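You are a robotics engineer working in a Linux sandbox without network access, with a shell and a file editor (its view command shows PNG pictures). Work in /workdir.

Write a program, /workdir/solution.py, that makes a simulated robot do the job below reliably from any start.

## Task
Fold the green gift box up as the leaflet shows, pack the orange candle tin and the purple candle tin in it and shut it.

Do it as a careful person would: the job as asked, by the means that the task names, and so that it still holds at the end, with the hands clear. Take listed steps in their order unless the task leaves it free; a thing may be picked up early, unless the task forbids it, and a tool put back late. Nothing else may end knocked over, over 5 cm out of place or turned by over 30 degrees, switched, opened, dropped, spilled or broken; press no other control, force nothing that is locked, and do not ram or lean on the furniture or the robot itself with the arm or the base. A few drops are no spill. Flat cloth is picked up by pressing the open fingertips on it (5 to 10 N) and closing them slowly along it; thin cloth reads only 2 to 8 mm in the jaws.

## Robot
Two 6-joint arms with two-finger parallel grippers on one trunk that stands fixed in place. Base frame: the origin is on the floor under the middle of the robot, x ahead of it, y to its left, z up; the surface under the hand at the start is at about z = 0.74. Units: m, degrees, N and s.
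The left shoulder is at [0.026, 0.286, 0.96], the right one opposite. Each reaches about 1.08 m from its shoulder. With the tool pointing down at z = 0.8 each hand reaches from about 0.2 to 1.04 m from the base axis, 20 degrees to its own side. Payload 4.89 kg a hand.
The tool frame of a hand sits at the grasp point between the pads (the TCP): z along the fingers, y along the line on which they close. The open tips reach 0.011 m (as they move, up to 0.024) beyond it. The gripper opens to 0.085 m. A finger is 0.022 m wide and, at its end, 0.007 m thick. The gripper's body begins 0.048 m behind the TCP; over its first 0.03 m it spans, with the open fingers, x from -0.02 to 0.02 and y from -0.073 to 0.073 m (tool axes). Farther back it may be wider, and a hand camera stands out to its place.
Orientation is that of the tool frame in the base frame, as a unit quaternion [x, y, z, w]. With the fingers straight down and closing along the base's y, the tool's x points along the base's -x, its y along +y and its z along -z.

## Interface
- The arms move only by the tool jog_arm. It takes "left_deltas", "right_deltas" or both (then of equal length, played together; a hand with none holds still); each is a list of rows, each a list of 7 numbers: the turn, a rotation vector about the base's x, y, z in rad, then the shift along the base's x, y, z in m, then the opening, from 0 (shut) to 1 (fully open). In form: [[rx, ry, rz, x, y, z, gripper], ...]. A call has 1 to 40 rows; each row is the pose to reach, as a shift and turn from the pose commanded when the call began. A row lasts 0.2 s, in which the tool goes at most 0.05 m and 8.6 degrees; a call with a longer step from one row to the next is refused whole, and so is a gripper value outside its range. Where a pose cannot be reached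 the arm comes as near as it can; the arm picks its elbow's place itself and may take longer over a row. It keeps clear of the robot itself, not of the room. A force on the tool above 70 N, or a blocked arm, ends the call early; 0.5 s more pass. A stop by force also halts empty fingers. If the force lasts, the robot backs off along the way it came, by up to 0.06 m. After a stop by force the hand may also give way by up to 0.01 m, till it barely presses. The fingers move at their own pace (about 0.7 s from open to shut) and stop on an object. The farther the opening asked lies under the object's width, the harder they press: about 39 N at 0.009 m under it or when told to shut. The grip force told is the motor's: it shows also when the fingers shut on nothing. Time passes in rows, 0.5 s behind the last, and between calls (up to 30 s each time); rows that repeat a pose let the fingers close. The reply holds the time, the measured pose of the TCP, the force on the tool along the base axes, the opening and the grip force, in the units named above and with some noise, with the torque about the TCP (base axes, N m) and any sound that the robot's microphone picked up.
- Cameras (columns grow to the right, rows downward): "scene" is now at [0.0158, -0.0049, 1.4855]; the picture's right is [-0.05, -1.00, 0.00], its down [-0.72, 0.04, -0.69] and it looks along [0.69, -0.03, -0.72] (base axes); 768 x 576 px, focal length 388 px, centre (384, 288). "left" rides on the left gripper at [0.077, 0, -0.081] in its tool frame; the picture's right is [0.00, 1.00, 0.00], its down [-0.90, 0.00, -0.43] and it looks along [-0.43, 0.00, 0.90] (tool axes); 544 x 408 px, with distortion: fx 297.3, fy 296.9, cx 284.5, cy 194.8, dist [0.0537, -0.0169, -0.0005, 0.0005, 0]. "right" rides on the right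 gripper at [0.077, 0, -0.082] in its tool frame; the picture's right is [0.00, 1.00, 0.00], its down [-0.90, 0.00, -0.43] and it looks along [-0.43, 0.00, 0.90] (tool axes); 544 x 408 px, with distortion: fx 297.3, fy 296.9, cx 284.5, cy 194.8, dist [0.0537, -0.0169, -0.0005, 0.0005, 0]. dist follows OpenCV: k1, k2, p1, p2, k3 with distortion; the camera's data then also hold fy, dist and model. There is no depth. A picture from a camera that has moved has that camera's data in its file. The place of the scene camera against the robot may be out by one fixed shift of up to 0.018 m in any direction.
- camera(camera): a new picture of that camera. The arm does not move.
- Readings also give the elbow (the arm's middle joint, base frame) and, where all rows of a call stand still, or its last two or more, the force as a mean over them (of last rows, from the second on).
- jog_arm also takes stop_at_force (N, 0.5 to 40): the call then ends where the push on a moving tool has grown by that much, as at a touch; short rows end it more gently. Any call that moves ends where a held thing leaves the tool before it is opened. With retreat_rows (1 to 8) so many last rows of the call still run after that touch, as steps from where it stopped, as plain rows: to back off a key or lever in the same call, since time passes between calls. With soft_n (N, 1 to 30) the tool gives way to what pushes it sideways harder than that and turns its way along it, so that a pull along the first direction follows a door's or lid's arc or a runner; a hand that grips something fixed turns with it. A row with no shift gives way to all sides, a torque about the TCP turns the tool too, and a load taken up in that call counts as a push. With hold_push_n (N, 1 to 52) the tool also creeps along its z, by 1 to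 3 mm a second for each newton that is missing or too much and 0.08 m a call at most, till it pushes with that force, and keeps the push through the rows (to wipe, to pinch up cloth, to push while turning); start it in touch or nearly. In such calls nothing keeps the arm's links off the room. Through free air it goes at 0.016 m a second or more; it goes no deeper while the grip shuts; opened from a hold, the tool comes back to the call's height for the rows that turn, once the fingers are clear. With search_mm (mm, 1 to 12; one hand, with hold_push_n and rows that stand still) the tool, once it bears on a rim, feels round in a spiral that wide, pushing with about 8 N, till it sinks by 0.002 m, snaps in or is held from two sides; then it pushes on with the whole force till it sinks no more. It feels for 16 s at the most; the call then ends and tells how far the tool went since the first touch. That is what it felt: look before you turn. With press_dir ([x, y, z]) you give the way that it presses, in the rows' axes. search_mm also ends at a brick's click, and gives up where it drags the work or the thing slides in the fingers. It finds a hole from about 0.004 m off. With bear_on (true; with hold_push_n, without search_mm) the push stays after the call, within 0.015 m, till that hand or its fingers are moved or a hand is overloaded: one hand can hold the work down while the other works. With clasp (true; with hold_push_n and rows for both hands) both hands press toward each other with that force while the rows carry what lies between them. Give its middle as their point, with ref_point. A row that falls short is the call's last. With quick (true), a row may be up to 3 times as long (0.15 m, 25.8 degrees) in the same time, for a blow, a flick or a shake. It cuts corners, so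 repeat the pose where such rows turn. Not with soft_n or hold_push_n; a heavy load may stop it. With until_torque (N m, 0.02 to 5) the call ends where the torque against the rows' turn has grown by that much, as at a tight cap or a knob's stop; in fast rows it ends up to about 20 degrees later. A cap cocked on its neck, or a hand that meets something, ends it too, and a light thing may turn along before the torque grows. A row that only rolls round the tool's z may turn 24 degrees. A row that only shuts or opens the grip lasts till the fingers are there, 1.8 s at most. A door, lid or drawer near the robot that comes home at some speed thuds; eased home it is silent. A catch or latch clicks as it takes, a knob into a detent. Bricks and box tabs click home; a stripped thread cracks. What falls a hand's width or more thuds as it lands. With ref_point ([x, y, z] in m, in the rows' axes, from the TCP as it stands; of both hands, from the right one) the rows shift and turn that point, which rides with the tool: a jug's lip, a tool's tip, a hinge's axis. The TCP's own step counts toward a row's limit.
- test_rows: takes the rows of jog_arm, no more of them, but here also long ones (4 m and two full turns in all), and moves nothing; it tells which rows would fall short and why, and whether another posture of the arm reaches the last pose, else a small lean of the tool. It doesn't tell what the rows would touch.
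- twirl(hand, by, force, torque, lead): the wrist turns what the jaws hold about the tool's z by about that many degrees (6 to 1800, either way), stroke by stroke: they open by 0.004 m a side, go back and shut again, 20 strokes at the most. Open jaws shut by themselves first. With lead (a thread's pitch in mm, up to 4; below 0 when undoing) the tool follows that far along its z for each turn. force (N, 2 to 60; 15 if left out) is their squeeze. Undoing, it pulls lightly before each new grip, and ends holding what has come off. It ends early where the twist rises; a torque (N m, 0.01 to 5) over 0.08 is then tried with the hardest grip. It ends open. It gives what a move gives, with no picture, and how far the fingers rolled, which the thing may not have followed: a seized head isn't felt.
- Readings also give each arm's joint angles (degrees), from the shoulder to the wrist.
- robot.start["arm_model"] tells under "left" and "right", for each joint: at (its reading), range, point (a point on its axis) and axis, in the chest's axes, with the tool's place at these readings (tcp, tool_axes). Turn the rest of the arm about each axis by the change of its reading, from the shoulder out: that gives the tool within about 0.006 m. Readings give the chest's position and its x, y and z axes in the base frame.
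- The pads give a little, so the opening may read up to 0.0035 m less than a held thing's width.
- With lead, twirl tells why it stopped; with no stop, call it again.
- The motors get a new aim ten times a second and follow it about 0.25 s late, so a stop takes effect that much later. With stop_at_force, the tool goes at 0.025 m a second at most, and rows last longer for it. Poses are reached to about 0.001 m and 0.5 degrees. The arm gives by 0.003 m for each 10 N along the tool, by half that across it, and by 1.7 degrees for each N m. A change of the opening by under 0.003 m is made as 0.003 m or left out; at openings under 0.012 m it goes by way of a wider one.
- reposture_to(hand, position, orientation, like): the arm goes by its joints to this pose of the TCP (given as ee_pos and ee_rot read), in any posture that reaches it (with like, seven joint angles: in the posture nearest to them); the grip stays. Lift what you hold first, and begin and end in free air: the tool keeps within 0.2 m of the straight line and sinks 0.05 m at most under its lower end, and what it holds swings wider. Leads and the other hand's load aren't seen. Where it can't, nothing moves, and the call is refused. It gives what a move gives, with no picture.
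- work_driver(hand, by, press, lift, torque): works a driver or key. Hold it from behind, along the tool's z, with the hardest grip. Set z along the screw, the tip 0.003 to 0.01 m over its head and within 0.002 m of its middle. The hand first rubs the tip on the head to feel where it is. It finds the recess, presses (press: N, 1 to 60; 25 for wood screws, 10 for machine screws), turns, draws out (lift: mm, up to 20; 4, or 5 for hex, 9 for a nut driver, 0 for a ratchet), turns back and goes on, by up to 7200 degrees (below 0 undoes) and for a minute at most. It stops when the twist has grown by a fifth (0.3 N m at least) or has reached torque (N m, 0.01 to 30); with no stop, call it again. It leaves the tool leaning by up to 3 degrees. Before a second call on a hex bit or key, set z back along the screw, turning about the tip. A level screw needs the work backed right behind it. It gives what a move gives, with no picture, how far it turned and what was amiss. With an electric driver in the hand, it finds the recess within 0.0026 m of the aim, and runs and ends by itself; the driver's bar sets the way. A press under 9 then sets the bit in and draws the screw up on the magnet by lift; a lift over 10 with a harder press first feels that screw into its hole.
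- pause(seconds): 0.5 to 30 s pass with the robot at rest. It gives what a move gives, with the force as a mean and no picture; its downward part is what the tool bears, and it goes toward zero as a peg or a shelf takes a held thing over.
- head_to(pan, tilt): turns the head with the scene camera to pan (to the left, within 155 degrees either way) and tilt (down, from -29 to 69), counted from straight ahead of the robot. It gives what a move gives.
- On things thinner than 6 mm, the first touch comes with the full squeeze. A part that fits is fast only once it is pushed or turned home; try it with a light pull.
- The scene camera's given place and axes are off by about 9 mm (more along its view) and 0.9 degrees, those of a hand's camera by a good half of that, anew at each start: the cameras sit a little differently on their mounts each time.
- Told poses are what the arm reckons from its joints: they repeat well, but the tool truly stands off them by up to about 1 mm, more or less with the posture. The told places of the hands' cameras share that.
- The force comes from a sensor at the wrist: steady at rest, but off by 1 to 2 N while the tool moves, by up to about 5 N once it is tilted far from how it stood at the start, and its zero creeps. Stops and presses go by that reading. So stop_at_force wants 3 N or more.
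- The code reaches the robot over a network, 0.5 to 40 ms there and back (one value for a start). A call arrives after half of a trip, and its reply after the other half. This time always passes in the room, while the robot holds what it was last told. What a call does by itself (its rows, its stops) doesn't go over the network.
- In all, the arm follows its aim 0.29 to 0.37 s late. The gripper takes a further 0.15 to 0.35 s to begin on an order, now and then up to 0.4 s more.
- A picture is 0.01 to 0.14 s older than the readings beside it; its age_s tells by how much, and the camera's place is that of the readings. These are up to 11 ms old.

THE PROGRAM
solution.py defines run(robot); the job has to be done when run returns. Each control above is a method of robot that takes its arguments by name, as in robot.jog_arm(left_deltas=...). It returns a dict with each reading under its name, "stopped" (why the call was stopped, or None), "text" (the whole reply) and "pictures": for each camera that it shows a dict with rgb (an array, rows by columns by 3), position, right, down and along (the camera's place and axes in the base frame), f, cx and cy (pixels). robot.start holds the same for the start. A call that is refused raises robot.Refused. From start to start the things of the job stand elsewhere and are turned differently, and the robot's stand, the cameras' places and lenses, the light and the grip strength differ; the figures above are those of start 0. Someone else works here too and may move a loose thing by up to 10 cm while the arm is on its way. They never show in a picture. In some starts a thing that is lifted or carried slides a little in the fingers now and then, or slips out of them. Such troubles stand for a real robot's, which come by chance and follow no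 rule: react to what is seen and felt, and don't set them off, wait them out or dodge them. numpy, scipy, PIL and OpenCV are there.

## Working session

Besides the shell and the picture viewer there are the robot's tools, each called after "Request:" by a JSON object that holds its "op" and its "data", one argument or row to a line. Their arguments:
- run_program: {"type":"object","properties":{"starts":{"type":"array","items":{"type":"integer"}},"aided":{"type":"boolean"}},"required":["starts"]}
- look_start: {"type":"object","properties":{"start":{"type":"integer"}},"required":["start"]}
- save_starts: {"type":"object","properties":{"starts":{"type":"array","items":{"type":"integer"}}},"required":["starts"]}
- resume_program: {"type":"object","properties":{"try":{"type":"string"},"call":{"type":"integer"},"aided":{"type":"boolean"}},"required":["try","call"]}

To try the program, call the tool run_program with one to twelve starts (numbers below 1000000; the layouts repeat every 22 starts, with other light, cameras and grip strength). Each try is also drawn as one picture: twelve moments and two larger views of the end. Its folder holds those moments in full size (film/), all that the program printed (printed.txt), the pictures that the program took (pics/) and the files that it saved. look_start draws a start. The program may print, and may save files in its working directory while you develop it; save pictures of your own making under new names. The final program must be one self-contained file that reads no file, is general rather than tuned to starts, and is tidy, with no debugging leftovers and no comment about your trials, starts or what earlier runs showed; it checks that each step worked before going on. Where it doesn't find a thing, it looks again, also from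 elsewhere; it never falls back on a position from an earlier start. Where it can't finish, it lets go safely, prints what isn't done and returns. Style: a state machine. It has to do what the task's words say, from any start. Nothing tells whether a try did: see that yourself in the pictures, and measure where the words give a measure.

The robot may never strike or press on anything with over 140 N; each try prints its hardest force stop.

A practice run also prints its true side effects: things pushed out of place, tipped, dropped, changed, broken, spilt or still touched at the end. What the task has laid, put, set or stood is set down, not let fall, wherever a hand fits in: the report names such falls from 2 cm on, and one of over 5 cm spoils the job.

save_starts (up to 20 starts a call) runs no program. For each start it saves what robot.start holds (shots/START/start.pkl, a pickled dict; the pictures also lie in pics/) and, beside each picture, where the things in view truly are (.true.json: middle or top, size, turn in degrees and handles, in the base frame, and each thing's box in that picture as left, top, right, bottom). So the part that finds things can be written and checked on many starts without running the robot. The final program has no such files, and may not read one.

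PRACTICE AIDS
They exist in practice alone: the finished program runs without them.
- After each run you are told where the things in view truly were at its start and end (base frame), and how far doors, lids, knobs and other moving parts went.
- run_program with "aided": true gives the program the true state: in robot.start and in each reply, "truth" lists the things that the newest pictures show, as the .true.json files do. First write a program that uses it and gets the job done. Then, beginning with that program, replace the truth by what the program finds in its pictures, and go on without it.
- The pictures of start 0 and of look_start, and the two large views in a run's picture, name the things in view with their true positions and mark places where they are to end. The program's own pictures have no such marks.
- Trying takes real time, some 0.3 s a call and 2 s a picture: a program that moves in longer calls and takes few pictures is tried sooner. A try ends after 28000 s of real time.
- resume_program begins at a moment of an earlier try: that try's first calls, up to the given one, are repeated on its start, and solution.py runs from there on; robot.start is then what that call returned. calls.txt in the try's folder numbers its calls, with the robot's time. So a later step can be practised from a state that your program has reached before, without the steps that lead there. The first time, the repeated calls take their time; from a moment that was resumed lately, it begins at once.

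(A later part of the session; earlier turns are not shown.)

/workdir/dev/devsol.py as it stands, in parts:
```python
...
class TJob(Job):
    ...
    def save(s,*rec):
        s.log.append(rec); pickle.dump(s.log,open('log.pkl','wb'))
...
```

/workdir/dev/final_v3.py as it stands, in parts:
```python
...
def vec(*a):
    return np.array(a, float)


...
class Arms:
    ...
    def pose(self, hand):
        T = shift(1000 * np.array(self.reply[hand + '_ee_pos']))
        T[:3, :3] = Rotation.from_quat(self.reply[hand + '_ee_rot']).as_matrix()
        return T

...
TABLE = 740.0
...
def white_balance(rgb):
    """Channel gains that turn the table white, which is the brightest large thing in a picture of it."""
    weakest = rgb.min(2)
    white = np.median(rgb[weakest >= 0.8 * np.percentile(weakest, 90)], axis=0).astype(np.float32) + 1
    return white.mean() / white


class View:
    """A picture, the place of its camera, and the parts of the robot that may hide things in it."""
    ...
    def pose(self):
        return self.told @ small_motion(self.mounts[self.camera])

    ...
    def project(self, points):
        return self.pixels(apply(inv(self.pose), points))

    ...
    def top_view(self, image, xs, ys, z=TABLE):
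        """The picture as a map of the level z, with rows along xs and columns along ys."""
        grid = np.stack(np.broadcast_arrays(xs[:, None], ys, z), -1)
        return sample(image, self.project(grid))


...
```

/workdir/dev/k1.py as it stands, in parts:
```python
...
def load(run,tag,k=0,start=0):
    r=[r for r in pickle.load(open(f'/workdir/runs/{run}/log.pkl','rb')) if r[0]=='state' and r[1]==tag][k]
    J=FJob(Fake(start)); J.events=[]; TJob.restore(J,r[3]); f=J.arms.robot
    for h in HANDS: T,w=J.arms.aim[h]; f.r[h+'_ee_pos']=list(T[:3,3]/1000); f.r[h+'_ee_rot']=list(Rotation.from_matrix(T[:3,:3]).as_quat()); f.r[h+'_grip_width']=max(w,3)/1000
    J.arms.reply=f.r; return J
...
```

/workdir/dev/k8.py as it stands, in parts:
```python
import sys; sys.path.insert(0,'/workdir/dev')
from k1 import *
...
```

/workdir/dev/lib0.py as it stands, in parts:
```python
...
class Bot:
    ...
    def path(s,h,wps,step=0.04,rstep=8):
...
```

```bash
cd /workdir && cat > dev/ends.py <<'EOF'
import sys,glob,json,os; sys.path.insert(0,'/workdir/dev')
from final_v3 import *
from PIL import Image
rows=[]
for d in sys.argv[2:]:
    def files(c): return sorted(glob.glob(f'{d}/pics/*_{c}.png'),key=lambda f:int(os.path.basename(f).split('_')[0]))
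    def view(f):
        p=json.load(open(f[:-4]+'.json')); p['rgb']=np.array(Image.open(f).convert('RGB')); return View('c',p,np.ones(3,np.float32),np.zeros((0,4)),{'c':np.zeros(6)}),p['rgb']
    v,_=view(files('scene')[-1]); v.rgb=v.rgb*white_balance(_); xs,ys=np.arange(550,860.),np.arange(-200,200.)
    g=v.top_view(v.green,xs,ys,TABLE+50)>0; c=vec(xs[g.nonzero()[0]].mean(),ys[g.nonzero()[1]].mean(),TABLE+35); tiles=[]
    for f in (files('scene')[-3],files('scene')[-1],files('left')[-1],files('right')[-1]):
        v,im=view(f); px=v.project(c[None])[0]; h=130*v.focal[0]/np.linalg.norm(v.pose[:3,3]-c); z=260/(2*h)
        t=cv2.warpAffine(np.clip(im*1.3,0,255).astype(np.uint8),np.array([[z,0,130-z*px[0]],[0,z,130-z*px[1]]]),(260,260),flags=cv2.INTER_CUBIC); tiles.append(t)
    cv2.putText(tiles[0],d.split('start')[-1],(3,20),0,0.7,(255,0,0),2); rows.append(np.hstack(tiles))
if len(rows)%2: rows.append(rows[0]*0)
Image.fromarray(np.vstack([np.hstack(rows[i:i+2]) for i in range(0,len(rows),2)])).save(sys.argv[1])
EOF
python3 dev/ends.py pics/ends73.png runs/073_*
```

```text
(no output)
```

View /workdir/pics/ends73.png

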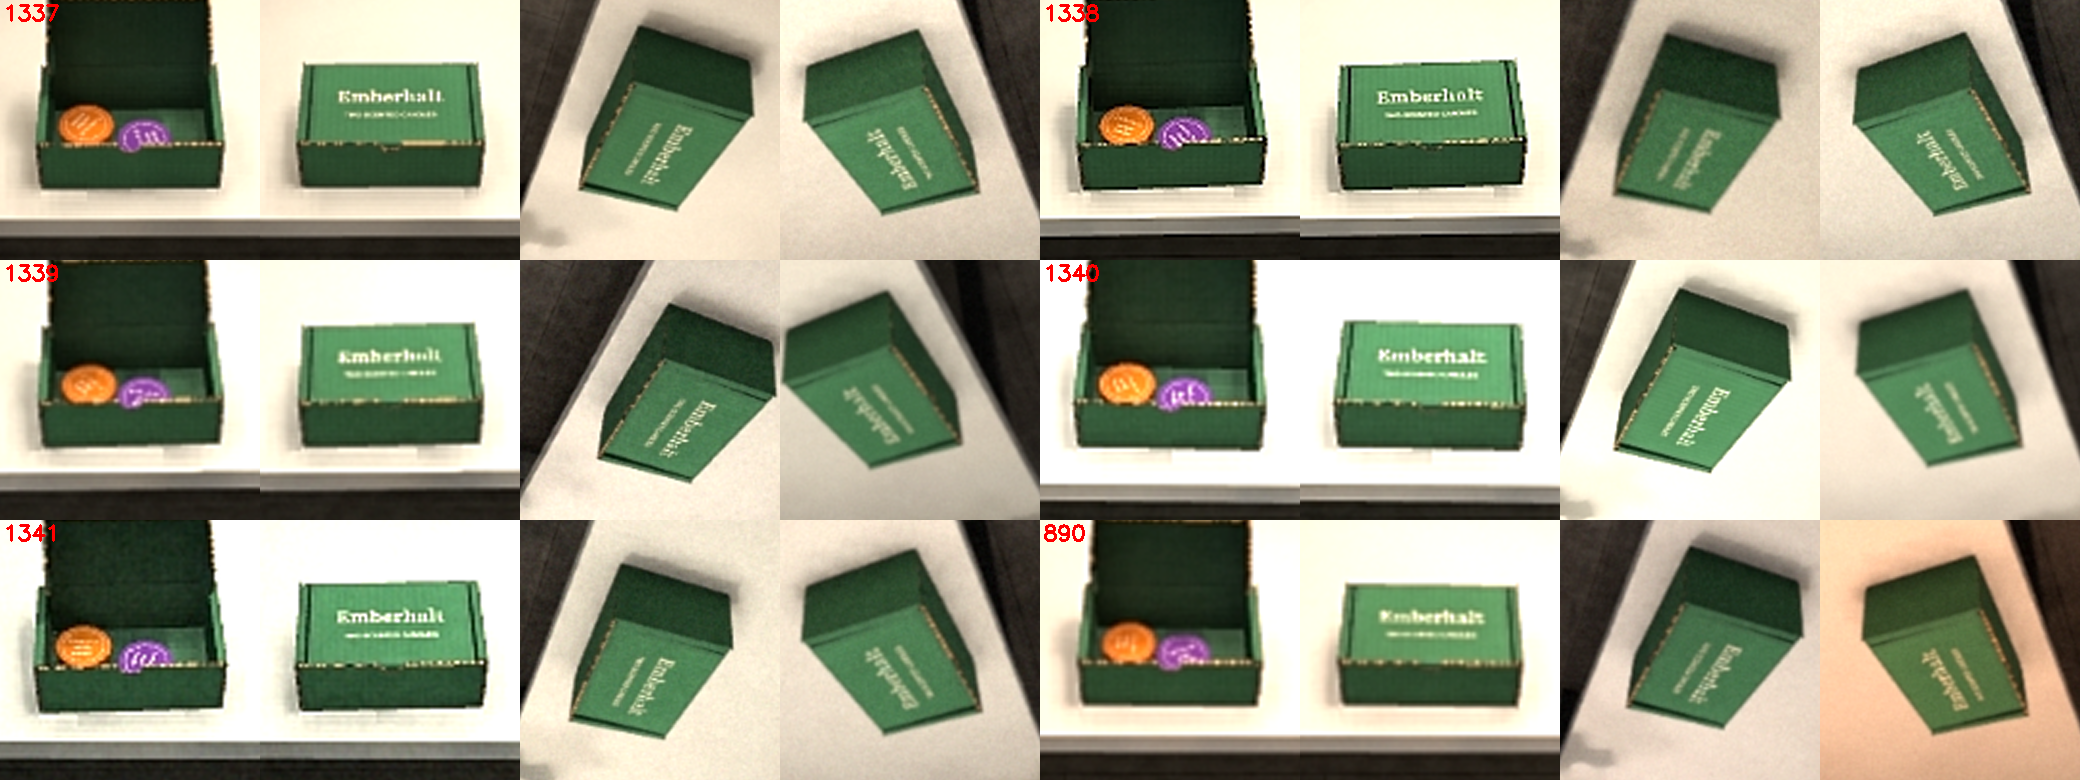

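Request:
{"op": "run_program", "data": {
  "starts": [1320,1321,1322,1323,1324,1325,1326,1327,1328,1329,1330,1331]
}}

```text
start 1320: the program ran to its end; ended at 818 s after 400 calls; force stops 0; side effects: none; picture: runs/074_start1320/film.png
truly, at the start (base frame, m): green gift box middle [0.752, -0.037, 0.741], turned -53.0 degrees; candle tin middle [0.816, 0.269, 0.751], turned -140.0 degrees; green gift box inside top [0.755, -0.035, 0.743], turned -53.0 degrees; candle tin middle [0.738, -0.296, 0.751], turned -2.0 degrees; new cartridge middle [0.773, -0.585, 0.774], turned -90.0 degrees; green gift box left inner wall middle [0.635, 0.119, 0.741], turned to 0.0 degrees (shut 90.0, open 0.0); dome nut middle [0.675, -0.605, 0.758], turned -90.0 degrees; green gift box left wall top middle [0.656, 0.09, 0.741], turned to 0.0 degrees (shut 90.0, open 0.0); green gift box right front ear middle [0.748, -0.176, 0.741], turned to -0.0 degrees (shut 90.0, open 0.0); furred cartridge middle [0.863, -0.585, 0.774], turned -90.0 degrees; green gift box left outer wall middle [0.679, 0.061, 0.741], turned to -0.0 degrees (shut 90.0, open 0.0); green gift box left back ear middle [0.755, 0.102, 0.741], turned to 0.0 degrees (shut 90.0, open 0.0); green gift box right inner wall middle [0.868, -0.193, 0.741], turned to 0.0 degrees (shut 90.0, open 0.0); green gift box right wall top middle [0.847, -0.164, 0.741], turned to 0.0 degrees (shut 90.0, open 0.0); green gift box left lid wing middle [0.83, 0.148, 0.741], turned to 0.0 degrees (shut 90.0, open 0.0); green gift box right outer wall middle [0.825, -0.135, 0.741], turned to -0.0 degrees (shut 90.0, open 0.0)
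truly, at the end (base frame, m): green gift box right wall top middle [0.666, -0.089, 0.809], turned to 89.8 degrees (shut 90.0, open 0.0); green gift box left wall top middle [0.67, 0.081, 0.809], turned to 90.4 degrees (shut 90.0, open 0.0); green gift box right outer wall middle [0.666, -0.093, 0.775], turned to 89.6 degrees (shut 90.0, open 0.0); green gift box right lid wing middle [0.668, -0.082, 0.781], turned to 89.1 degrees (shut 90.0, open 0.0); green gift box right inner wall middle [0.666, -0.086, 0.776], turned to 89.6 degrees (shut 90.0, open 0.0); green gift box left outer wall middle [0.67, 0.084, 0.775], turned to 89.6 degrees (shut 90.0, open 0.0); green gift box left lid wing middle [0.671, 0.073, 0.781], turned to 89.9 degrees (shut 90.0, open 0.0); green gift box left inner wall middle [0.67, 0.077, 0.776], turned to 89.0 degrees (shut 90.0, open 0.0); dome nut middle [0.675, -0.605, 0.758], turned -90.0 degrees; green gift box lid middle [0.668, -0.004, 0.806], turned to 91.4 degrees (shut 90.0, open 0.0)
truly, parts that move: green gift box left inner wall turns from 90 (shut) to 0 (open) degrees: 0 at the start, -1.1 to 99.4 on the way, 89 at the end; green gift box left wall top turns from 90 (shut) to 0 (open) degrees: 0 at the start, -1 to 99.4 on the way, 90.4 at the end; green gift box right front ear turns from 90 (shut) to 0 (open) degrees: -0 at the start, -22.2 to 139.8 on the way, 89.5 at the end; green gift box left outer wall turns from 90 (shut) to 0 (open) degrees: -0 at the start, -0.6 to 90.3 on the way, 89.6 at the end; green gift box left back ear turns from 90 (shut) to 0 (open) degrees: 0 at the start, -0.7 to 146.3 on the way, 89.5 at the end; green gift box right inner wall turns from 90 (shut) to 0 (open) degrees: 0 at the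 start, -1.2 to 99.5 on the way, 89.6 at the end; green gift box right wall top turns from 90 (shut) to 0 (open) degrees: 0 at the start, -1.1 to 97.9 on the way, 89.8 at the end; green gift box left lid wing turns from 90 (shut) to 0 (open) degrees: 0 at the start, -1.5 to 151.1 on the way, 89.9 at the end
The box is folded, packed and shut.

start 1321: the program ran to its end; ended at 835 s after 412 calls; force stops 0; side effects: none; picture: runs/074_start1321/film.png
truly, at the start (base frame, m): green gift box middle [0.75, 0.085, 0.741], turned -76.0 degrees; candle tin middle [0.807, 0.356, 0.751], turned -101.0 degrees; green gift box inside top [0.754, 0.086, 0.743], turned -76.0 degrees; candle tin middle [0.661, -0.201, 0.751], turned -168.0 degrees; green gift box right front ear middle [0.693, -0.042, 0.741], turned to -0.0 degrees (shut 90.0, open 0.0); green gift box right wall top middle [0.789, -0.069, 0.741], turned to 0.0 degrees (shut 90.0, open 0.0); green gift box right inner wall middle [0.798, -0.104, 0.741], turned to 0.0 degrees (shut 90.0, open 0.0); green gift box right outer wall middle [0.78, -0.034, 0.741], turned to -0.0 degrees (shut 90.0, open 0.0); green gift box front wall middle [0.665, 0.063, 0.741], turned to 0.0 degrees (shut 90.0, open 0.0); green gift box left inner wall middle [0.701, 0.274, 0.741], turned to 0.0 degrees (shut 90.0, open 0.0); green gift box left wall top middle [0.71, 0.239, 0.741], turned to 0.0 degrees (shut 90.0, open 0.0); green gift box left front ear middle [0.639, 0.169, 0.741], turned to -0.0 degrees (shut 90.0, open 0.0); green gift box right back ear middle [0.86, 0.001, 0.741], turned to 0.0 degrees (shut 90.0, open 0.0); green gift box left outer wall middle [0.72, 0.203, 0.741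], turned to -0.0 degrees (shut 90.0, open 0.0); green gift box back wall middle [0.835, 0.106, 0.741], turned to -0.0 degrees (shut 90.0, open 0.0); green gift box left back ear middle [0.806, 0.211, 0.741], turned to 0.0 degrees (shut 90.0, open 0.0)
truly, at the end (base frame, m): green gift box right wall top middle [0.665, -0.086, 0.808], turned to 91.7 degrees (shut 90.0, open 0.0); green gift box left wall top middle [0.668, 0.085, 0.809], turned to 89.9 degrees (shut 90.0, open 0.0); green gift box right outer wall middle [0.665, -0.089, 0.775], turned to 89.6 degrees (shut 90.0, open 0.0); green gift box left outer wall middle [0.668, 0.088, 0.775], turned to 89.6 degrees (shut 90.0, open 0.0); green gift box right lid wing middle [0.667, -0.077, 0.781], turned to 90.6 degrees (shut 90.0, open 0.0); green gift box right inner wall middle [0.665, -0.082, 0.775], turned to 87.7 degrees (shut 90.0, open 0.0); dome nut middle [0.675, -0.555, 0.758], turned -90.0 degrees; green gift box left lid wing middle [0.67, 0.076, 0.781], turned to 90.1 degrees (shut 90.0, open 0.0); green gift box left inner wall middle [0.668, 0.081, 0.776], turned to 89.5 degrees (shut 90.0, open 0.0); new cartridge middle [0.773, -0.535, 0.774], turned -90.0 degrees
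truly, parts that move: green gift box right front ear turns from 90 (shut) to 0 (open) degrees: -0 at the start, -20.9 to 139.9 on the way, 89.5 at the end; green gift box right wall top turns from 90 (shut) to 0 (open) degrees: 0 at the start, -1 to 97.5 on the way, 91.7 at the end; green gift box right inner wall turns from 90 (shut) to 0 (open) degrees: 0 at the start, -1.1 to 99.7 on the way, 87.7 at the end; green gift box right outer wall turns from 90 (shut) to 0 (open) degrees: -0 at the start, -0.5 to 90.4 on the way, 89.6 at the end; green gift box front wall turns from 90 (shut) to 0 (open) degrees: 0 at the start, 0 to 145.7 on the way, 89.3 at the end; green gift box left inner wall turns from 90 (shut) to 0 (open) degrees: 0 at the start, -1.3 to 99.8 on the way, 89.5 at the end; green gift box left wall top turns from 90 (shut) to 0 (open) degrees: 0 at the start, -1.2 to 99.4 on the way, 89.9 at the end; green gift box left front ear turns from 90 (shut) to 0 (open) degrees: -0 at the start, -20.9 to 140.3 on the way, 89.5 at the end
While packing the tins: the right hand lost what it held.
The box is folded, packed and shut.

start 1322: the program ran to its end; ended at 871 s after 413 calls; force stops 0; side effects: none; picture: runs/074_start1322/film.png
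truly, at the start (base frame, m): green gift box middle [0.822, 0.108, 0.741], turned 41.0 degrees; candle tin middle [0.776, 0.449, 0.751], turned 50.0 degrees; green gift box inside top [0.819, 0.111, 0.743], turned 41.0 degrees; candle tin middle [0.706, -0.179, 0.751], turned 64.0 degrees; green gift box left inner wall middle [0.675, -0.02, 0.741], turned to 0.0 degrees (shut 90.0, open 0.0); green gift box tuck flap middle [0.653, 0.301, 0.741], turned to -0.0 degrees (shut 90.0, open 0.0); green gift box left wall top middle [0.702, 0.004, 0.741], turned to 0.0 degrees (shut 90.0, open 0.0); green gift box right lid wing middle [0.784, 0.306, 0.741], turned to 0.0 degrees (shut 90.0, open 0.0); green gift box left outer wall middle [0.73, 0.028, 0.741], turned to -0.0 degrees (shut 90.0, open 0.0); green gift box lid middle [0.707, 0.239, 0.741], turned to -0.0 degrees (shut 90.0, open 0.0); green gift box left back ear middle [0.683, 0.102, 0.741], turned to 0.0 degrees (shut 90.0, open 0.0); green gift box left front ear middle [0.796, -0.028, 0.741], turned to -0.0 degrees (shut 90.0, open 0.0); green gift box left lid wing middle [0.631, 0.172, 0.741], turned to 0.0 degrees (shut 90.0, open 0.0); green gift box right back ear middle [0.847, 0.245, 0.741], turned to 0.0 degrees (shut 90.0, open 0.0)
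truly, at the end (base frame, m): green gift box right wall top middle [0.669, -0.088, 0.808], turned to 91.1 degrees (shut 90.0, open 0.0); green gift box left wall top middle [0.667, 0.083, 0.808], turned to 93.1 degrees (shut 90.0, open 0.0); green gift box right outer wall middle [0.669, -0.091, 0.775], turned to 89.6 degrees (shut 90.0, open 0.0); green gift box right lid wing middle [0.67, -0.079, 0.781], turned to 91.1 degrees (shut 90.0, open 0.0); green gift box left outer wall middle [0.667, 0.086, 0.775], turned to 89.6 degrees (shut 90.0, open 0.0); green gift box right inner wall middle [0.669, -0.084, 0.775], turned to 88.3 degrees (shut 90.0, open 0.0); dome nut middle [0.675, -0.555, 0.758], turned -90.0 degrees; green gift box left lid wing middle [0.668, 0.074, 0.781], turned to 90.5 degrees (shut 90.0, open 0.0); green gift box left inner wall middle [0.667, 0.079, 0.775], turned to 86.3 degrees (shut 90.0, open 0.0); new cartridge middle [0.773, -0.535, 0.774], turned -90.0 degrees
truly, parts that move: green gift box left inner wall turns from 90 (shut) to 0 (open) degrees: 0 at the start, -1.2 to 109 on the way, 86.3 at the end; green gift box tuck flap turns from 90 (shut) to 0 (open) degrees: -0 at the start, -0.4 to 102.7 on the way, 88.2 at the end; green gift box left wall top turns from 90 (shut) to 0 (open) degrees: 0 at the start, -1.1 to 99.2 on the way, 93.1 at the end; green gift box right lid wing turns from 90 (shut) to 0 (open) degrees: 0 at the start, -1.5 to 152.4 on the way, 91.1 at the end; green gift box left outer wall turns from 90 (shut) to 0 (open) degrees: -0 at the start, -0.9 to 90.3 on the way, 89.6 at the end; green gift box lid turns from 90 (shut) to 0 (open) degrees: -0 at the start, -0.4 to 91.4 on the way, 91.4 at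 the end; green gift box left back ear turns from 90 (shut) to 0 (open) degrees: 0 at the start, -0.3 to 147.2 on the way, 89.5 at the end; green gift box left front ear turns from 90 (shut) to 0 (open) degrees: -0 at the start, -21.7 to 139.1 on the way, 89.5 at the end
The box is folded, packed and shut.

start 1323: the program ran to its end; ended at 836 s after 399 calls; force stops 0; side effects: none; picture: runs/074_start1323/film.png
truly, at the start (base frame, m): green gift box middle [0.758, 0.173, 0.741], turned -108.0 degrees; candle tin middle [0.741, 0.489, 0.751], turned 73.0 degrees; green gift box inside top [0.762, 0.172, 0.743], turned -108.0 degrees; candle tin middle [0.892, -0.168, 0.751], turned 75.0 degrees; green gift box right inner wall middle [0.697, -0.012, 0.741], turned to 0.0 degrees (shut 90.0, open 0.0); green gift box right wall top middle [0.708, 0.022, 0.741], turned to 0.0 degrees (shut 90.0, open 0.0); green gift box left front ear middle [0.711, 0.303, 0.741], turned to -0.0 degrees (shut 90.0, open 0.0); green gift box front wall middle [0.676, 0.2, 0.741], turned to 0.0 degrees (shut 90.0, open 0.0); green gift box right outer wall middle [0.72, 0.057, 0.741], turned to -0.0 degrees (shut 90.0, open 0.0); green gift box right front ear middle [0.642, 0.097, 0.741], turned to -0.0 degrees (shut 90.0, open 0.0); green gift box left outer wall middle [0.797, 0.289, 0.741], turned to -0.0 degrees (shut 90.0, open 0.0); green gift box right back ear middle [0.806, 0.042, 0.741], turned to 0.0 degrees (shut 90.0, open 0.0); green gift box left wall top middle [0.808, 0.324, 0.741], turned to 0.0 degrees (shut 90.0, open 0.0); green gift box left inner wall middle [0.82, 0.358, 0.741], turned to 0.0 degrees (shut 90.0, open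 0.0); green gift box right lid wing middle [0.891, 0.022, 0.741], turned to 0.0 degrees (shut 90.0, open 0.0)
truly, at the end (base frame, m): green gift box right wall top middle [0.67, -0.088, 0.809], turned to 89.7 degrees (shut 90.0, open 0.0); dome nut middle [0.675, -0.505, 0.758], turned -90.0 degrees; green gift box left wall top middle [0.669, 0.083, 0.808], turned to 91.0 degrees (shut 90.0, open 0.0); green gift box right outer wall middle [0.67, -0.091, 0.775], turned to 89.6 degrees (shut 90.0, open 0.0); green gift box left outer wall middle [0.669, 0.086, 0.775], turned to 89.6 degrees (shut 90.0, open 0.0); green gift box right lid wing middle [0.671, -0.079, 0.781], turned to 90.4 degrees (shut 90.0, open 0.0); green gift box right inner wall middle [0.67, -0.084, 0.776], turned to 89.7 degrees (shut 90.0, open 0.0); green gift box left lid wing middle [0.67, 0.075, 0.781], turned to 90.0 degrees (shut 90.0, open 0.0); green gift box left inner wall middle [0.669, 0.079, 0.775], turned to 88.4 degrees (shut 90.0, open 0.0); new cartridge middle [0.773, -0.485, 0.774], turned -90.0 degrees
truly, parts that move: green gift box right inner wall turns from 90 (shut) to 0 (open) degrees: 0 at the start, -1.2 to 99.3 on the way, 89.7 at the end; green gift box right wall top turns from 90 (shut) to 0 (open) degrees: 0 at the start, -1.1 to 97.9 on the way, 89.7 at the end; green gift box left front ear turns from 90 (shut) to 0 (open) degrees: -0 at the start, -21.6 to 140.8 on the way, 89.5 at the end; green gift box front wall turns from 90 (shut) to 0 (open) degrees: 0 at the start, 0 to 145.9 on the way, 89.3 at the end; green gift box right outer wall turns from 90 (shut) to 0 (open) degrees: -0 at the start, -0.8 to 90.1 on the way, 89.6 at the end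; green gift box right front ear turns from 90 (shut) to 0 (open) degrees: -0 at the start, -21.6 to 140 on the way, 89.5 at the end; green gift box left outer wall turns from 90 (shut) to 0 (open) degrees: -0 at the start, -0.8 to 90.3 on the way, 89.6 at the end; green gift box right back ear turns from 90 (shut) to 0 (open) degrees: 0 at the start, -0.5 to 149.8 on the way, 89.5 at the end
The box is folded, packed and shut.

start 1324: the program ran to its end; ended at 816 s after 391 calls; force stops 0; side effects: none; picture: runs/074_start1324/film.png
truly, at the start (base frame, m): green gift box middle [0.767, -0.001, 0.741], turned -67.0 degrees; candle tin middle [0.948, 0.247, 0.751], turned -170.0 degrees; green gift box inside top [0.771, 0.0, 0.743], turned -67.0 degrees; candle tin middle [0.82, -0.33, 0.751], turned 98.0 degrees; green gift box right front ear middle [0.731, -0.135, 0.741], turned to -0.0 degrees (shut 90.0, open 0.0); green gift box right inner wall middle [0.844, -0.181, 0.741], turned to 0.0 degrees (shut 90.0, open 0.0); green gift box right wall top middle [0.83, -0.148, 0.741], turned to 0.0 degrees (shut 90.0, open 0.0); new cartridge middle [0.773, -0.635, 0.774], turned -90.0 degrees; dome nut middle [0.675, -0.655, 0.758], turned -90.0 degrees; green gift box right outer wall middle [0.815, -0.114, 0.741], turned to -0.0 degrees (shut 90.0, open 0.0); green gift box front wall middle [0.687, -0.036, 0.741], turned to 0.0 degrees (shut 90.0, open 0.0)
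truly, at the end (base frame, m): green gift box right wall top middle [0.665, -0.089, 0.809], turned to 89.9 degrees (shut 90.0, open 0.0); green gift box left wall top middle [0.662, 0.082, 0.809], turned to 90.1 degrees (shut 90.0, open 0.0); green gift box right outer wall middle [0.665, -0.092, 0.775], turned to 89.6 degrees (shut 90.0, open 0.0); green gift box right lid wing middle [0.666, -0.08, 0.781], turned to 90.5 degrees (shut 90.0, open 0.0); green gift box left outer wall middle [0.662, 0.085, 0.775], turned to 89.6 degrees (shut 90.0, open 0.0); green gift box right inner wall middle [0.665, -0.085, 0.776], turned to 89.5 degrees (shut 90.0, open 0.0); green gift box left lid wing middle [0.664, 0.074, 0.781], turned to 90.3 degrees (shut 90.0, open 0.0); green gift box left inner wall middle [0.662, 0.078, 0.776], turned to 89.3 degrees (shut 90.0, open 0.0); green gift box lid middle [0.664, -0.003, 0.806], turned to 91.4 degrees (shut 90.0, open 0.0)
truly, parts that move: green gift box right front ear turns from 90 (shut) to 0 (open) degrees: -0 at the start, -21.4 to 140 on the way, 89.5 at the end; green gift box right inner wall turns from 90 (shut) to 0 (open) degrees: 0 at the start, -1.2 to 109.2 on the way, 89.5 at the end; green gift box right wall top turns from 90 (shut) to 0 (open) degrees: 0 at the start, -1.1 to 98.1 on the way, 89.9 at the end; green gift box right outer wall turns from 90 (shut) to 0 (open) degrees: -0 at the start, -0.7 to 90.3 on the way, 89.6 at the end; green gift box front wall turns from 90 (shut) to 0 (open) degrees: 0 at the start, 0 to 145.8 on the way, 89.3 at the end; green gift box left outer wall turns from 90 (shut) to 0 (open) degrees: -0 at the start, -0.4 to 90.3 on the way, 89.6 at the end; green gift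 box left wall top turns from 90 (shut) to 0 (open) degrees: 0 at the start, -1 to 99.4 on the way, 90.1 at the end; green gift box left front ear turns from 90 (shut) to 0 (open) degrees: -0 at the start, -21.4 to 140.1 on the way, 89.5 at the end
The box is folded, packed and shut.

start 1325: the program ran to its end; ended at 763 s after 373 calls; force stops 0; side effects: none; picture: runs/074_start1325/film.png
truly, at the start (base frame, m): green gift box middle [0.754, -0.139, 0.741], turned -66.0 degrees; candle tin middle [0.773, 0.304, 0.751], turned -176.0 degrees; green gift box inside top [0.758, -0.137, 0.743], turned -66.0 degrees; candle tin middle [0.984, -0.43, 0.751], turned 29.0 degrees; green gift box left inner wall middle [0.675, 0.04, 0.741], turned to 0.0 degrees (shut 90.0, open 0.0); green gift box left wall top middle [0.69, 0.007, 0.741], turned to 0.0 degrees (shut 90.0, open 0.0); green gift box left front ear middle [0.631, -0.074, 0.741], turned to -0.0 degrees (shut 90.0, open 0.0); green gift box left outer wall middle [0.705, -0.027, 0.741], turned to -0.0 degrees (shut 90.0, open 0.0); green gift box left back ear middle [0.789, -0.004, 0.741], turned to 0.0 degrees (shut 90.0, open 0.0); green gift box front wall middle [0.675, -0.174, 0.741], turned to 0.0 degrees (shut 90.0, open 0.0); green gift box left lid wing middle [0.871, 0.025, 0.741], turned to 0.0 degrees (shut 90.0, open 0.0)
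truly, at the end (base frame, m): green gift box right wall top middle [0.699, -0.09, 0.809], turned to 89.8 degrees (shut 90.0, open 0.0); green gift box left wall top middle [0.704, 0.08, 0.808], turned to 93.5 degrees (shut 90.0, open 0.0); green gift box right outer wall middle [0.699, -0.094, 0.775], turned to 89.6 degrees (shut 90.0, open 0.0); green gift box right lid wing middle [0.701, -0.082, 0.781], turned to 91.4 degrees (shut 90.0, open 0.0); green gift box right inner wall middle [0.7, -0.087, 0.776], turned to 89.6 degrees (shut 90.0, open 0.0); green gift box left outer wall middle [0.704, 0.083, 0.775], turned to 89.6 degrees (shut 90.0, open 0.0); green gift box left lid wing middle [0.705, 0.072, 0.781], turned to 90.3 degrees (shut 90.0, open 0.0); green gift box left inner wall middle [0.704, 0.076, 0.775], turned to 85.9 degrees (shut 90.0, open 0.0)
truly, parts that move: green gift box left inner wall turns from 90 (shut) to 0 (open) degrees: 0 at the start, -1.2 to 108.6 on the way, 85.9 at the end; green gift box left wall top turns from 90 (shut) to 0 (open) degrees: 0 at the start, -1.1 to 99.4 on the way, 93.5 at the end; green gift box left front ear turns from 90 (shut) to 0 (open) degrees: -0 at the start, -23.2 to 141.3 on the way, 89.5 at the end; green gift box left outer wall turns from 90 (shut) to 0 (open) degrees: -0 at the start, -0.7 to 90.4 on the way, 89.6 at the end; green gift box left back ear turns from 90 (shut) to 0 (open) degrees: 0 at the start, -0.7 to 149.6 on the way, 89.5 at the end; green gift box front wall turns from 90 (shut) to 0 (open) degrees: 0 at the start, 0 to 146.5 on the way, 89.3 at the end; green gift box left lid wing turns from 90 (shut) to 0 (open) degrees: 0 at the start, -1.5 to 151.3 on the way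, 90.3 at the end; green gift box back wall turns from 90 (shut) to 0 (open) degrees: -0 at the start, -0.1 to 134.1 on the way, 91.1 at the end
The box is folded, packed and shut.

start 1326: the program ran to its end; ended at 790 s after 388 calls; force stops 0; side effects: none; picture: runs/074_start1326/film.png
truly, at the start (base frame, m): green gift box middle [0.715, 0.026, 0.741], turned -71.0 degrees; candle tin middle [0.765, 0.252, 0.751], turned 174.0 degrees; green gift box inside top [0.718, 0.027, 0.743], turned -71.0 degrees; candle tin middle [0.813, -0.293, 0.751], turned -166.0 degrees; green gift box right inner wall middle [0.777, -0.159, 0.741], turned to 0.0 degrees (shut 90.0, open 0.0); green gift box left inner wall middle [0.652, 0.211, 0.741], turned to 0.0 degrees (shut 90.0, open 0.0); green gift box left wall top middle [0.664, 0.176, 0.741], turned to 0.0 degrees (shut 90.0, open 0.0); green gift box right wall top middle [0.766, -0.125, 0.741], turned to 0.0 degrees (shut 90.0, open 0.0); green gift box left front ear middle [0.598, 0.101, 0.741], turned to -0.0 degrees (shut 90.0, open 0.0); green gift box right front ear middle [0.668, -0.105, 0.741], turned to -0.0 degrees (shut 90.0, open 0.0); green gift box left outer wall middle [0.675, 0.141, 0.741], turned to -0.0 degrees (shut 90.0, open 0.0); green gift box right outer wall middle [0.754, -0.09, 0.741], turned to -0.0 degrees (shut 90.0, open 0.0); new cartridge middle [0.773, -0.585, 0.774], turned -90.0 degrees; green gift box left back ear middle [0.761, 0.156, 0.741], turned to 0.0 degrees (shut 90.0, open 0.0); dome nut middle [0.675, -0.605, 0.758], turned -90.0 degrees; furred cartridge middle [0.863, -0.585, 0.774], turned -90.0 degrees
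truly, at the end (base frame, m): green gift box left wall top middle [0.669, 0.086, 0.809], turned to 89.0 degrees (shut 90.0, open 0.0); green gift box right wall top middle [0.675, -0.084, 0.808], turned to 90.7 degrees (shut 90.0, open 0.0); green gift box left outer wall middle [0.669, 0.09, 0.775], turned to 89.6 degrees (shut 90.0, open 0.0); green gift box left lid wing middle [0.671, 0.078, 0.781], turned to 89.7 degrees (shut 90.0, open 0.0); green gift box right outer wall middle [0.675, -0.087, 0.775], turned to 89.6 degrees (shut 90.0, open 0.0); green gift box left inner wall middle [0.669, 0.083, 0.776], turned to 90.4 degrees (shut 90.0, open 0.0); green gift box right lid wing middle [0.676, -0.075, 0.781], turned to 91.0 degrees (shut 90.0, open 0.0); green gift box right inner wall middle [0.675, -0.08, 0.775], turned to 88.7 degrees (shut 90.0, open 0.0); dome nut middle [0.675, -0.605, 0.758], turned -90.0 degrees
truly, parts that move: green gift box right inner wall turns from 90 (shut) to 0 (open) degrees: 0 at the start, -1.1 to 108.9 on the way, 88.7 at the end; green gift box left inner wall turns from 90 (shut) to 0 (open) degrees: 0 at the start, -1.2 to 109.2 on the way, 90.4 at the end; green gift box left wall top turns from 90 (shut) to 0 (open) degrees: 0 at the start, -1.1 to 99.4 on the way, 89 at the end; green gift box right wall top turns from 90 (shut) to 0 (open) degrees: 0 at the start, -1 to 97.8 on the way, 90.7 at the end; green gift box left front ear turns from 90 (shut) to 0 (open) degrees: -0 at the start, -21.5 to 139.4 on the way, 89.5 at the end; green gift box right front ear turns from 90 (shut) to 0 (open) degrees: -0 at the start, -21.5 to 139.2 on the way, 89.5 at the end; green gift box left outer wall turns from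 90 (shut) to 0 (open) degrees: -0 at the start, -0.7 to 90.4 on the way, 89.6 at the end; green gift box right outer wall turns from 90 (shut) to 0 (open) degrees: -0 at the start, -0.5 to 90.3 on the way, 89.6 at the end
The box is folded, packed and shut.

start 1327: the program ran to its end; ended at 786 s after 374 calls; force stops 0; side effects: none; picture: runs/074_start1327/film.png
truly, at the start (base frame, m): green gift box middle [0.754, -0.033, 0.741], turned -95.0 degrees; candle tin middle [0.741, 0.274, 0.751], turned 100.0 degrees; green gift box inside top [0.758, -0.033, 0.743], turned -95.0 degrees; candle tin middle [0.908, -0.251, 0.751], turned -47.0 degrees; green gift box left inner wall middle [0.773, 0.161, 0.741], turned to 0.0 degrees (shut 90.0, open 0.0); green gift box left wall top middle [0.769, 0.125, 0.741], turned to 0.0 degrees (shut 90.0, open 0.0); green gift box left front ear middle [0.679, 0.084, 0.741], turned to -0.0 degrees (shut 90.0, open 0.0); green gift box left outer wall middle [0.766, 0.089, 0.741], turned to -0.0 degrees (shut 90.0, open 0.0); green gift box right inner wall middle [0.736, -0.227, 0.741], turned to 0.0 degrees (shut 90.0, open 0.0); green gift box right wall top middle [0.739, -0.191, 0.741], turned to 0.0 degrees (shut 90.0, open 0.0); green gift box right front ear middle [0.658, -0.133, 0.741], turned to -0.0 degrees (shut 90.0, open 0.0); green gift box right outer wall middle [0.742, -0.154, 0.741], turned to -0.0 degrees (shut 90.0, open 0.0); green gift box left back ear middle [0.85, 0.067, 0.741], turned to 0.0 degrees (shut 90.0, open 0.0); green gift box front wall middle [0.667, -0.024, 0.741], turned to 0.0 degrees (shut 90.0, open 0.0); green gift box right back ear middle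 [0.829, -0.149, 0.741], turned to 0.0 degrees (shut 90.0, open 0.0); green gift box left lid wing middle [0.936, 0.052, 0.741], turned to 0.0 degrees (shut 90.0, open 0.0)
truly, at the end (base frame, m): green gift box right wall top middle [0.664, -0.087, 0.809], turned to 89.6 degrees (shut 90.0, open 0.0); green gift box left wall top middle [0.663, 0.083, 0.809], turned to 88.8 degrees (shut 90.0, open 0.0); green gift box right outer wall middle [0.664, -0.091, 0.775], turned to 89.6 degrees (shut 90.0, open 0.0); green gift box left outer wall middle [0.662, 0.086, 0.775], turned to 89.6 degrees (shut 90.0, open 0.0); green gift box right lid wing middle [0.666, -0.079, 0.781], turned to 90.5 degrees (shut 90.0, open 0.0); green gift box right inner wall middle [0.664, -0.084, 0.776], turned to 89.8 degrees (shut 90.0, open 0.0); green gift box left lid wing middle [0.664, 0.075, 0.781], turned to 89.7 degrees (shut 90.0, open 0.0); green gift box left inner wall middle [0.663, 0.079, 0.776], turned to 90.6 degrees (shut 90.0, open 0.0); dome nut middle [0.675, -0.605, 0.758], turned -90.0 degrees
truly, parts that move: green gift box left inner wall turns from 90 (shut) to 0 (open) degrees: 0 at the start, -1.1 to 108.5 on the way, 90.6 at the end; green gift box left wall top turns from 90 (shut) to 0 (open) degrees: 0 at the start, -1 to 99 on the way, 88.8 at the end; green gift box left front ear turns from 90 (shut) to 0 (open) degrees: -0 at the start, -23.3 to 140 on the way, 89.5 at the end; green gift box left outer wall turns from 90 (shut) to 0 (open) degrees: -0 at the start, -0.7 to 90.4 on the way, 89.6 at the end; green gift box right inner wall turns from 90 (shut) to 0 (open) degrees: 0 at the start, -1.2 to 100 on the way, 89.8 at the end; green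 gift box right wall top turns from 90 (shut) to 0 (open) degrees: 0 at the start, -1.1 to 97.9 on the way, 89.6 at the end; green gift box right front ear turns from 90 (shut) to 0 (open) degrees: -0 at the start, -23.3 to 139.5 on the way, 89.5 at the end; green gift box right outer wall turns from 90 (shut) to 0 (open) degrees: -0 at the start, -0.8 to 90 on the way, 89.6 at the end
The box is folded, packed and shut.

start 1328: the program ran to its end; ended at 810 s after 388 calls; force stops 0; side effects: none; picture: runs/074_start1328/film.png
truly, at the start (base frame, m): green gift box middle [0.739, 0.098, 0.741], turned -103.0 degrees; candle tin middle [0.82, 0.366, 0.751], turned 85.0 degrees; green gift box inside top [0.743, 0.097, 0.743], turned -103.0 degrees; candle tin middle [0.905, -0.12, 0.751], turned 124.0 degrees; green gift box right front ear middle [0.631, 0.01, 0.741], turned to -0.0 degrees (shut 90.0, open 0.0); green gift box right inner wall middle [0.696, -0.093, 0.741], turned to 0.0 degrees (shut 90.0, open 0.0); green gift box left front ear middle [0.679, 0.223, 0.741], turned to -0.0 degrees (shut 90.0, open 0.0); green gift box right wall top middle [0.704, -0.057, 0.741], turned to 0.0 degrees (shut 90.0, open 0.0); green gift box right outer wall middle [0.712, -0.021, 0.741], turned to -0.0 degrees (shut 90.0, open 0.0); green gift box front wall middle [0.654, 0.117, 0.741], turned to 0.0 degrees (shut 90.0, open 0.0); green gift box left outer wall middle [0.765, 0.217, 0.741], turned to -0.0 degrees (shut 90.0, open 0.0); green gift box right back ear middle [0.799, -0.027, 0.741], turned to 0.0 degrees (shut 90.0, open 0.0); green gift box left wall top middle [0.773, 0.253, 0.741], turned to 0.0 degrees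 (shut 90.0, open 0.0); green gift box left inner wall middle [0.781, 0.288, 0.741], turned to 0.0 degrees (shut 90.0, open 0.0)
truly, at the end (base frame, m): green gift box right wall top middle [0.671, -0.088, 0.808], turned to 91.4 degrees (shut 90.0, open 0.0); green gift box left wall top middle [0.668, 0.083, 0.809], turned to 90.2 degrees (shut 90.0, open 0.0); green gift box right outer wall middle [0.671, -0.091, 0.775], turned to 89.6 degrees (shut 90.0, open 0.0); green gift box left outer wall middle [0.668, 0.086, 0.775], turned to 89.6 degrees (shut 90.0, open 0.0); green gift box right lid wing middle [0.673, -0.079, 0.781], turned to 91.5 degrees (shut 90.0, open 0.0); green gift box right inner wall middle [0.671, -0.084, 0.775], turned to 87.9 degrees (shut 90.0, open 0.0); green gift box left lid wing middle [0.669, 0.074, 0.781], turned to 91.0 degrees (shut 90.0, open 0.0); green gift box left inner wall middle [0.668, 0.079, 0.776], turned to 89.2 degrees (shut 90.0, open 0.0); dome nut middle [0.675, -0.605, 0.758], turned -90.0 degrees
truly, parts that move: green gift box right front ear turns from 90 (shut) to 0 (open) degrees: -0 at the start, -20.7 to 140 on the way, 89.5 at the end; green gift box right inner wall turns from 90 (shut) to 0 (open) degrees: 0 at the start, -1.1 to 99.8 on the way, 87.9 at the end; green gift box left front ear turns from 90 (shut) to 0 (open) degrees: -0 at the start, -20.7 to 139.5 on the way, 89.5 at the end; green gift box right wall top turns from 90 (shut) to 0 (open) degrees: 0 at the start, -1 to 97.4 on the way, 91.4 at the end; green gift box right outer wall turns from 90 (shut) to 0 (open) degrees: -0 at the start, -0.3 to 90 on the way, 89.6 at the end; green gift box front wall turns from 90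 (shut) to 0 (open) degrees: 0 at the start, 0 to 145.6 on the way, 89.3 at the end; green gift box left outer wall turns from 90 (shut) to 0 (open) degrees: -0 at the start, -0.4 to 90.3 on the way, 89.6 at the end; green gift box right back ear turns from 90 (shut) to 0 (open) degrees: 0 at the start, -0.3 to 146 on the way, 89.5 at the end
The box is folded, packed and shut.

start 1329: the program ran to its end; ended at 856 s after 414 calls; force stops 0; side effects: none; picture: runs/074_start1329/film.png
truly, at the start (base frame, m): green gift box middle [0.762, 0.076, 0.741], turned -57.0 degrees; candle tin middle [0.976, 0.407, 0.751], turned 32.0 degrees; green gift box inside top [0.765, 0.078, 0.743], turned -57.0 degrees; candle tin middle [0.968, -0.136, 0.751], turned 39.0 degrees; green gift box left inner wall middle [0.656, 0.24, 0.741], turned to 0.0 degrees (shut 90.0, open 0.0); green gift box left wall top middle [0.676, 0.21, 0.741], turned to 0.0 degrees (shut 90.0, open 0.0); green gift box left outer wall middle [0.696, 0.179, 0.741], turned to -0.0 degrees (shut 90.0, open 0.0); green gift box left back ear middle [0.775, 0.214, 0.741], turned to 0.0 degrees (shut 90.0, open 0.0); green gift box left front ear middle [0.63, 0.121, 0.741], turned to -0.0 degrees (shut 90.0, open 0.0); green gift box left lid wing middle [0.853, 0.255, 0.741], turned to 0.0 degrees (shut 90.0, open 0.0)
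truly, at the end (base frame, m): green gift box right wall top middle [0.703, -0.09, 0.809], turned to 88.3 degrees (shut 90.0, open 0.0); green gift box left wall top middle [0.704, 0.08, 0.808], turned to 90.4 degrees (shut 90.0, open 0.0); green gift box right outer wall middle [0.703, -0.094, 0.775], turned to 89.6 degrees (shut 90.0, open 0.0); green gift box right lid wing middle [0.705, -0.081, 0.781], turned to 91.1 degrees (shut 90.0, open 0.0); green gift box right inner wall middle [0.703, -0.086, 0.776], turned to 91.1 degrees (shut 90.0, open 0.0); green gift box left outer wall middle [0.704, 0.084, 0.775], turned to 89.6 degrees (shut 90.0, open 0.0); dome nut middle [0.725, -0.555, 0.758], turned -90.0 degrees; green gift box left lid wing middle [0.705, 0.072, 0.781], turned to 90.0 degrees (shut 90.0, open 0.0); green gift box left inner wall middle [0.704, 0.076, 0.776], turned to 88.9 degrees (shut 90.0, open 0.0)
truly, parts that move: green gift box left inner wall turns from 90 (shut) to 0 (open) degrees: 0 at the start, -1.1 to 108.9 on the way, 88.9 at the end; green gift box left wall top turns from 90 (shut) to 0 (open) degrees: 0 at the start, -1 to 99.3 on the way, 90.4 at the end; green gift box left outer wall turns from 90 (shut) to 0 (open) degrees: -0 at the start, -0.5 to 90.3 on the way, 89.6 at the end; green gift box left back ear turns from 90 (shut) to 0 (open) degrees: 0 at the start, -0.2 to 148.6 on the way, 89.5 at the end; green gift box left front ear turns from 90 (shut) to 0 (open) degrees: -0 at the start, -22 to 139.5 on the way, 89.5 at the end; green gift box left lid wing turns from 90 (shut) to 0 (open) degrees: 0 at the start, -1.5 to 150.8 on the way, 90 at the end; green gift box back wall turns from 90 (shut) to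 0 (open) degrees: -0 at the start, -0.1 to 134.4 on the way, 91.1 at the end; green gift box front wall turns from 90 (shut) to 0 (open) degrees: 0 at the start, 0 to 146 on the way, 89.3 at the end
While packing the tins: the left hand lost what it held.
The box is folded, packed and shut.

start 1330: the program ran to its end; ended at 812 s after 397 calls; force stops 0; side effects: none; picture: runs/074_start1330/film.png
truly, at the start (base frame, m): green gift box middle [0.75, -0.037, 0.741], turned -88.0 degrees; candle tin middle [0.921, 0.158, 0.751], turned 178.0 degrees; green gift box inside top [0.754, -0.037, 0.743], turned -88.0 degrees; candle tin middle [0.765, -0.329, 0.751], turned -92.0 degrees; green gift box right front ear middle [0.667, -0.149, 0.741], turned to -0.0 degrees (shut 90.0, open 0.0); green gift box left front ear middle [0.661, 0.069, 0.741], turned to -0.0 degrees (shut 90.0, open 0.0); green gift box left inner wall middle [0.744, 0.158, 0.741], turned to 0.0 degrees (shut 90.0, open 0.0); green gift box left wall top middle [0.745, 0.121, 0.741], turned to 0.0 degrees (shut 90.0, open 0.0); green gift box right inner wall middle [0.756, -0.232, 0.741], turned to 0.0 degrees (shut 90.0, open 0.0); green gift box left outer wall middle [0.746, 0.085, 0.741], turned to -0.0 degrees (shut 90.0, open 0.0); green gift box right wall top middle [0.755, -0.196, 0.741], turned to 0.0 degrees (shut 90.0, open 0.0); green gift box right outer wall middle [0.754, -0.159, 0.741], turned to -0.0 degrees (shut 90.0, open 0.0); green gift box front wall middle [0.663, -0.04, 0.741], turned to 0.0 degrees (shut 90.0, open 0.0); green gift box left back ear middle [0.833, 0.074, 0.741], turned to 0.0 degrees (shut 90.0, open 0.0)
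truly, at the end (base frame, m): green gift box right wall top middle [0.662, -0.088, 0.808], turned to 90.5 degrees (shut 90.0, open 0.0); green gift box left wall top middle [0.666, 0.083, 0.809], turned to 89.9 degrees (shut 90.0, open 0.0); green gift box right outer wall middle [0.662, -0.091, 0.775], turned to 89.6 degrees (shut 90.0, open 0.0); green gift box right lid wing middle [0.664, -0.079, 0.781], turned to 90.7 degrees (shut 90.0, open 0.0); green gift box right inner wall middle [0.662, -0.084, 0.776], turned to 88.9 degrees (shut 90.0, open 0.0); green gift box left outer wall middle [0.666, 0.086, 0.775], turned to 89.6 degrees (shut 90.0, open 0.0); green gift box left lid wing middle [0.667, 0.074, 0.781], turned to 90.9 degrees (shut 90.0, open 0.0); green gift box left inner wall middle [0.666, 0.079, 0.776], turned to 89.5 degrees (shut 90.0, open 0.0)
truly, parts that move: green gift box right front ear turns from 90 (shut) to 0 (open) degrees: -0 at the start, -21.6 to 140 on the way, 89.5 at the end; green gift box left front ear turns from 90 (shut) to 0 (open) degrees: -0 at the start, -21.6 to 140.8 on the way, 89.5 at the end; green gift box left inner wall turns from 90 (shut) to 0 (open) degrees: 0 at the start, -1.2 to 99.7 on the way, 89.5 at the end; green gift box left wall top turns from 90 (shut) to 0 (open) degrees: 0 at the start, -1.1 to 99.3 on the way, 89.9 at the end; green gift box right inner wall turns from 90 (shut) to 0 (open) degrees: 0 at the start, -1.1 to 109 on the way, 88.9 at the end; green gift box left outer wall turns from 90 (shut) to 0 (open) degrees: -0 at the start, -0.8 to 90.3 on the way, 89.6 at the end; green gift box right wall top turns from 90 (shut) to 0 (open) degrees: 0 at the start, -1 to 97.5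 on the way, 90.5 at the end; green gift box right outer wall turns from 90 (shut) to 0 (open) degrees: -0 at the start, -0.4 to 90 on the way, 89.6 at the end
While packing the tins: the left hand lost what it held.
The box is folded, packed and shut.

start 1331: the program ran to its end; ended at 838 s after 402 calls; force stops 0; side effects: none; picture: runs/074_start1331/film.png
truly, at the start (base frame, m): green gift box middle [0.769, 0.164, 0.741], turned -83.0 degrees; candle tin middle [0.852, 0.546, 0.751], turned -91.0 degrees; green gift box inside top [0.773, 0.165, 0.743], turned -83.0 degrees; candle tin middle [0.982, -0.011, 0.751], turned 26.0 degrees; green gift box right front ear middle [0.696, 0.046, 0.741], turned to -0.0 degrees (shut 90.0, open 0.0); green gift box right inner wall middle [0.792, -0.029, 0.741], turned to 0.0 degrees (shut 90.0, open 0.0); green gift box right wall top middle [0.788, 0.007, 0.741], turned to 0.0 degrees (shut 90.0, open 0.0); green gift box left inner wall middle [0.745, 0.358, 0.741], turned to 0.0 degrees (shut 90.0, open 0.0); green gift box right outer wall middle [0.783, 0.043, 0.741], turned to -0.0 degrees (shut 90.0, open 0.0); green gift box left wall top middle [0.749, 0.322, 0.741], turned to 0.0 degrees (shut 90.0, open 0.0); green gift box left front ear middle [0.67, 0.262, 0.741], turned to -0.0 degrees (shut 90.0, open 0.0); green gift box front wall middle [0.682, 0.154, 0.741], turned to 0.0 degrees (shut 90.0, open 0.0); green gift box left outer wall middle [0.754, 0.285, 0.741], turned to -0.0 degrees (shut 90.0, open 0.0); green gift box right back ear middle [0.867, 0.067, 0.741], turned to 0.0 degrees (shut 90.0, open 0.0); green gift box left back ear middle [0.841, 0.283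, 0.741], turned to 0.0 degrees (shut 90.0, open 0.0); green gift box back wall middle [0.856, 0.175, 0.741], turned to -0.0 degrees (shut 90.0, open 0.0)
truly, at the end (base frame, m): green gift box right wall top middle [0.672, -0.088, 0.809], turned to 90.2 degrees (shut 90.0, open 0.0); dome nut middle [0.675, -0.505, 0.758], turned -90.0 degrees; green gift box left wall top middle [0.676, 0.082, 0.809], turned to 90.2 degrees (shut 90.0, open 0.0); green gift box right outer wall middle [0.672, -0.091, 0.775], turned to 89.6 degrees (shut 90.0, open 0.0); green gift box right lid wing middle [0.674, -0.079, 0.781], turned to 90.6 degrees (shut 90.0, open 0.0); green gift box right inner wall middle [0.673, -0.084, 0.776], turned to 89.1 degrees (shut 90.0, open 0.0); green gift box left outer wall middle [0.676, 0.086, 0.775], turned to 89.6 degrees (shut 90.0, open 0.0); new cartridge middle [0.773, -0.485, 0.774], turned -90.0 degrees; green gift box left lid wing middle [0.677, 0.074, 0.781], turned to 91.6 degrees (shut 90.0, open 0.0); green gift box left inner wall middle [0.676, 0.079, 0.776], turned to 89.2 degrees (shut 90.0, open 0.0)
truly, parts that move: green gift box right front ear turns from 90 (shut) to 0 (open) degrees: -0 at the start, -21.4 to 140.7 on the way, 89.5 at the end; green gift box right inner wall turns from 90 (shut) to 0 (open) degrees: 0 at the start, -1.1 to 99.4 on the way, 89.1 at the end; green gift box right wall top turns from 90 (shut) to 0 (open) degrees: 0 at the start, -1 to 98.4 on the way, 90.2 at the end; green gift box left inner wall turns from 90 (shut) to 0 (open) degrees: 0 at the start, -1.1 to 99.5 on the way, 89.2 at the end; green gift box right outer wall turns from 90 (shut) to 0 (open) degrees: -0 at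 the start, -0.6 to 90.2 on the way, 89.6 at the end; green gift box left wall top turns from 90 (shut) to 0 (open) degrees: 0 at the start, -1 to 99 on the way, 90.2 at the end; green gift box left front ear turns from 90 (shut) to 0 (open) degrees: -0 at the start, -21.4 to 141.1 on the way, 89.5 at the end; green gift box front wall turns from 90 (shut) to 0 (open) degrees: 0 at the start, 0 to 145.8 on the way, 89.3 at the end
The box is folded, packed and shut.
```

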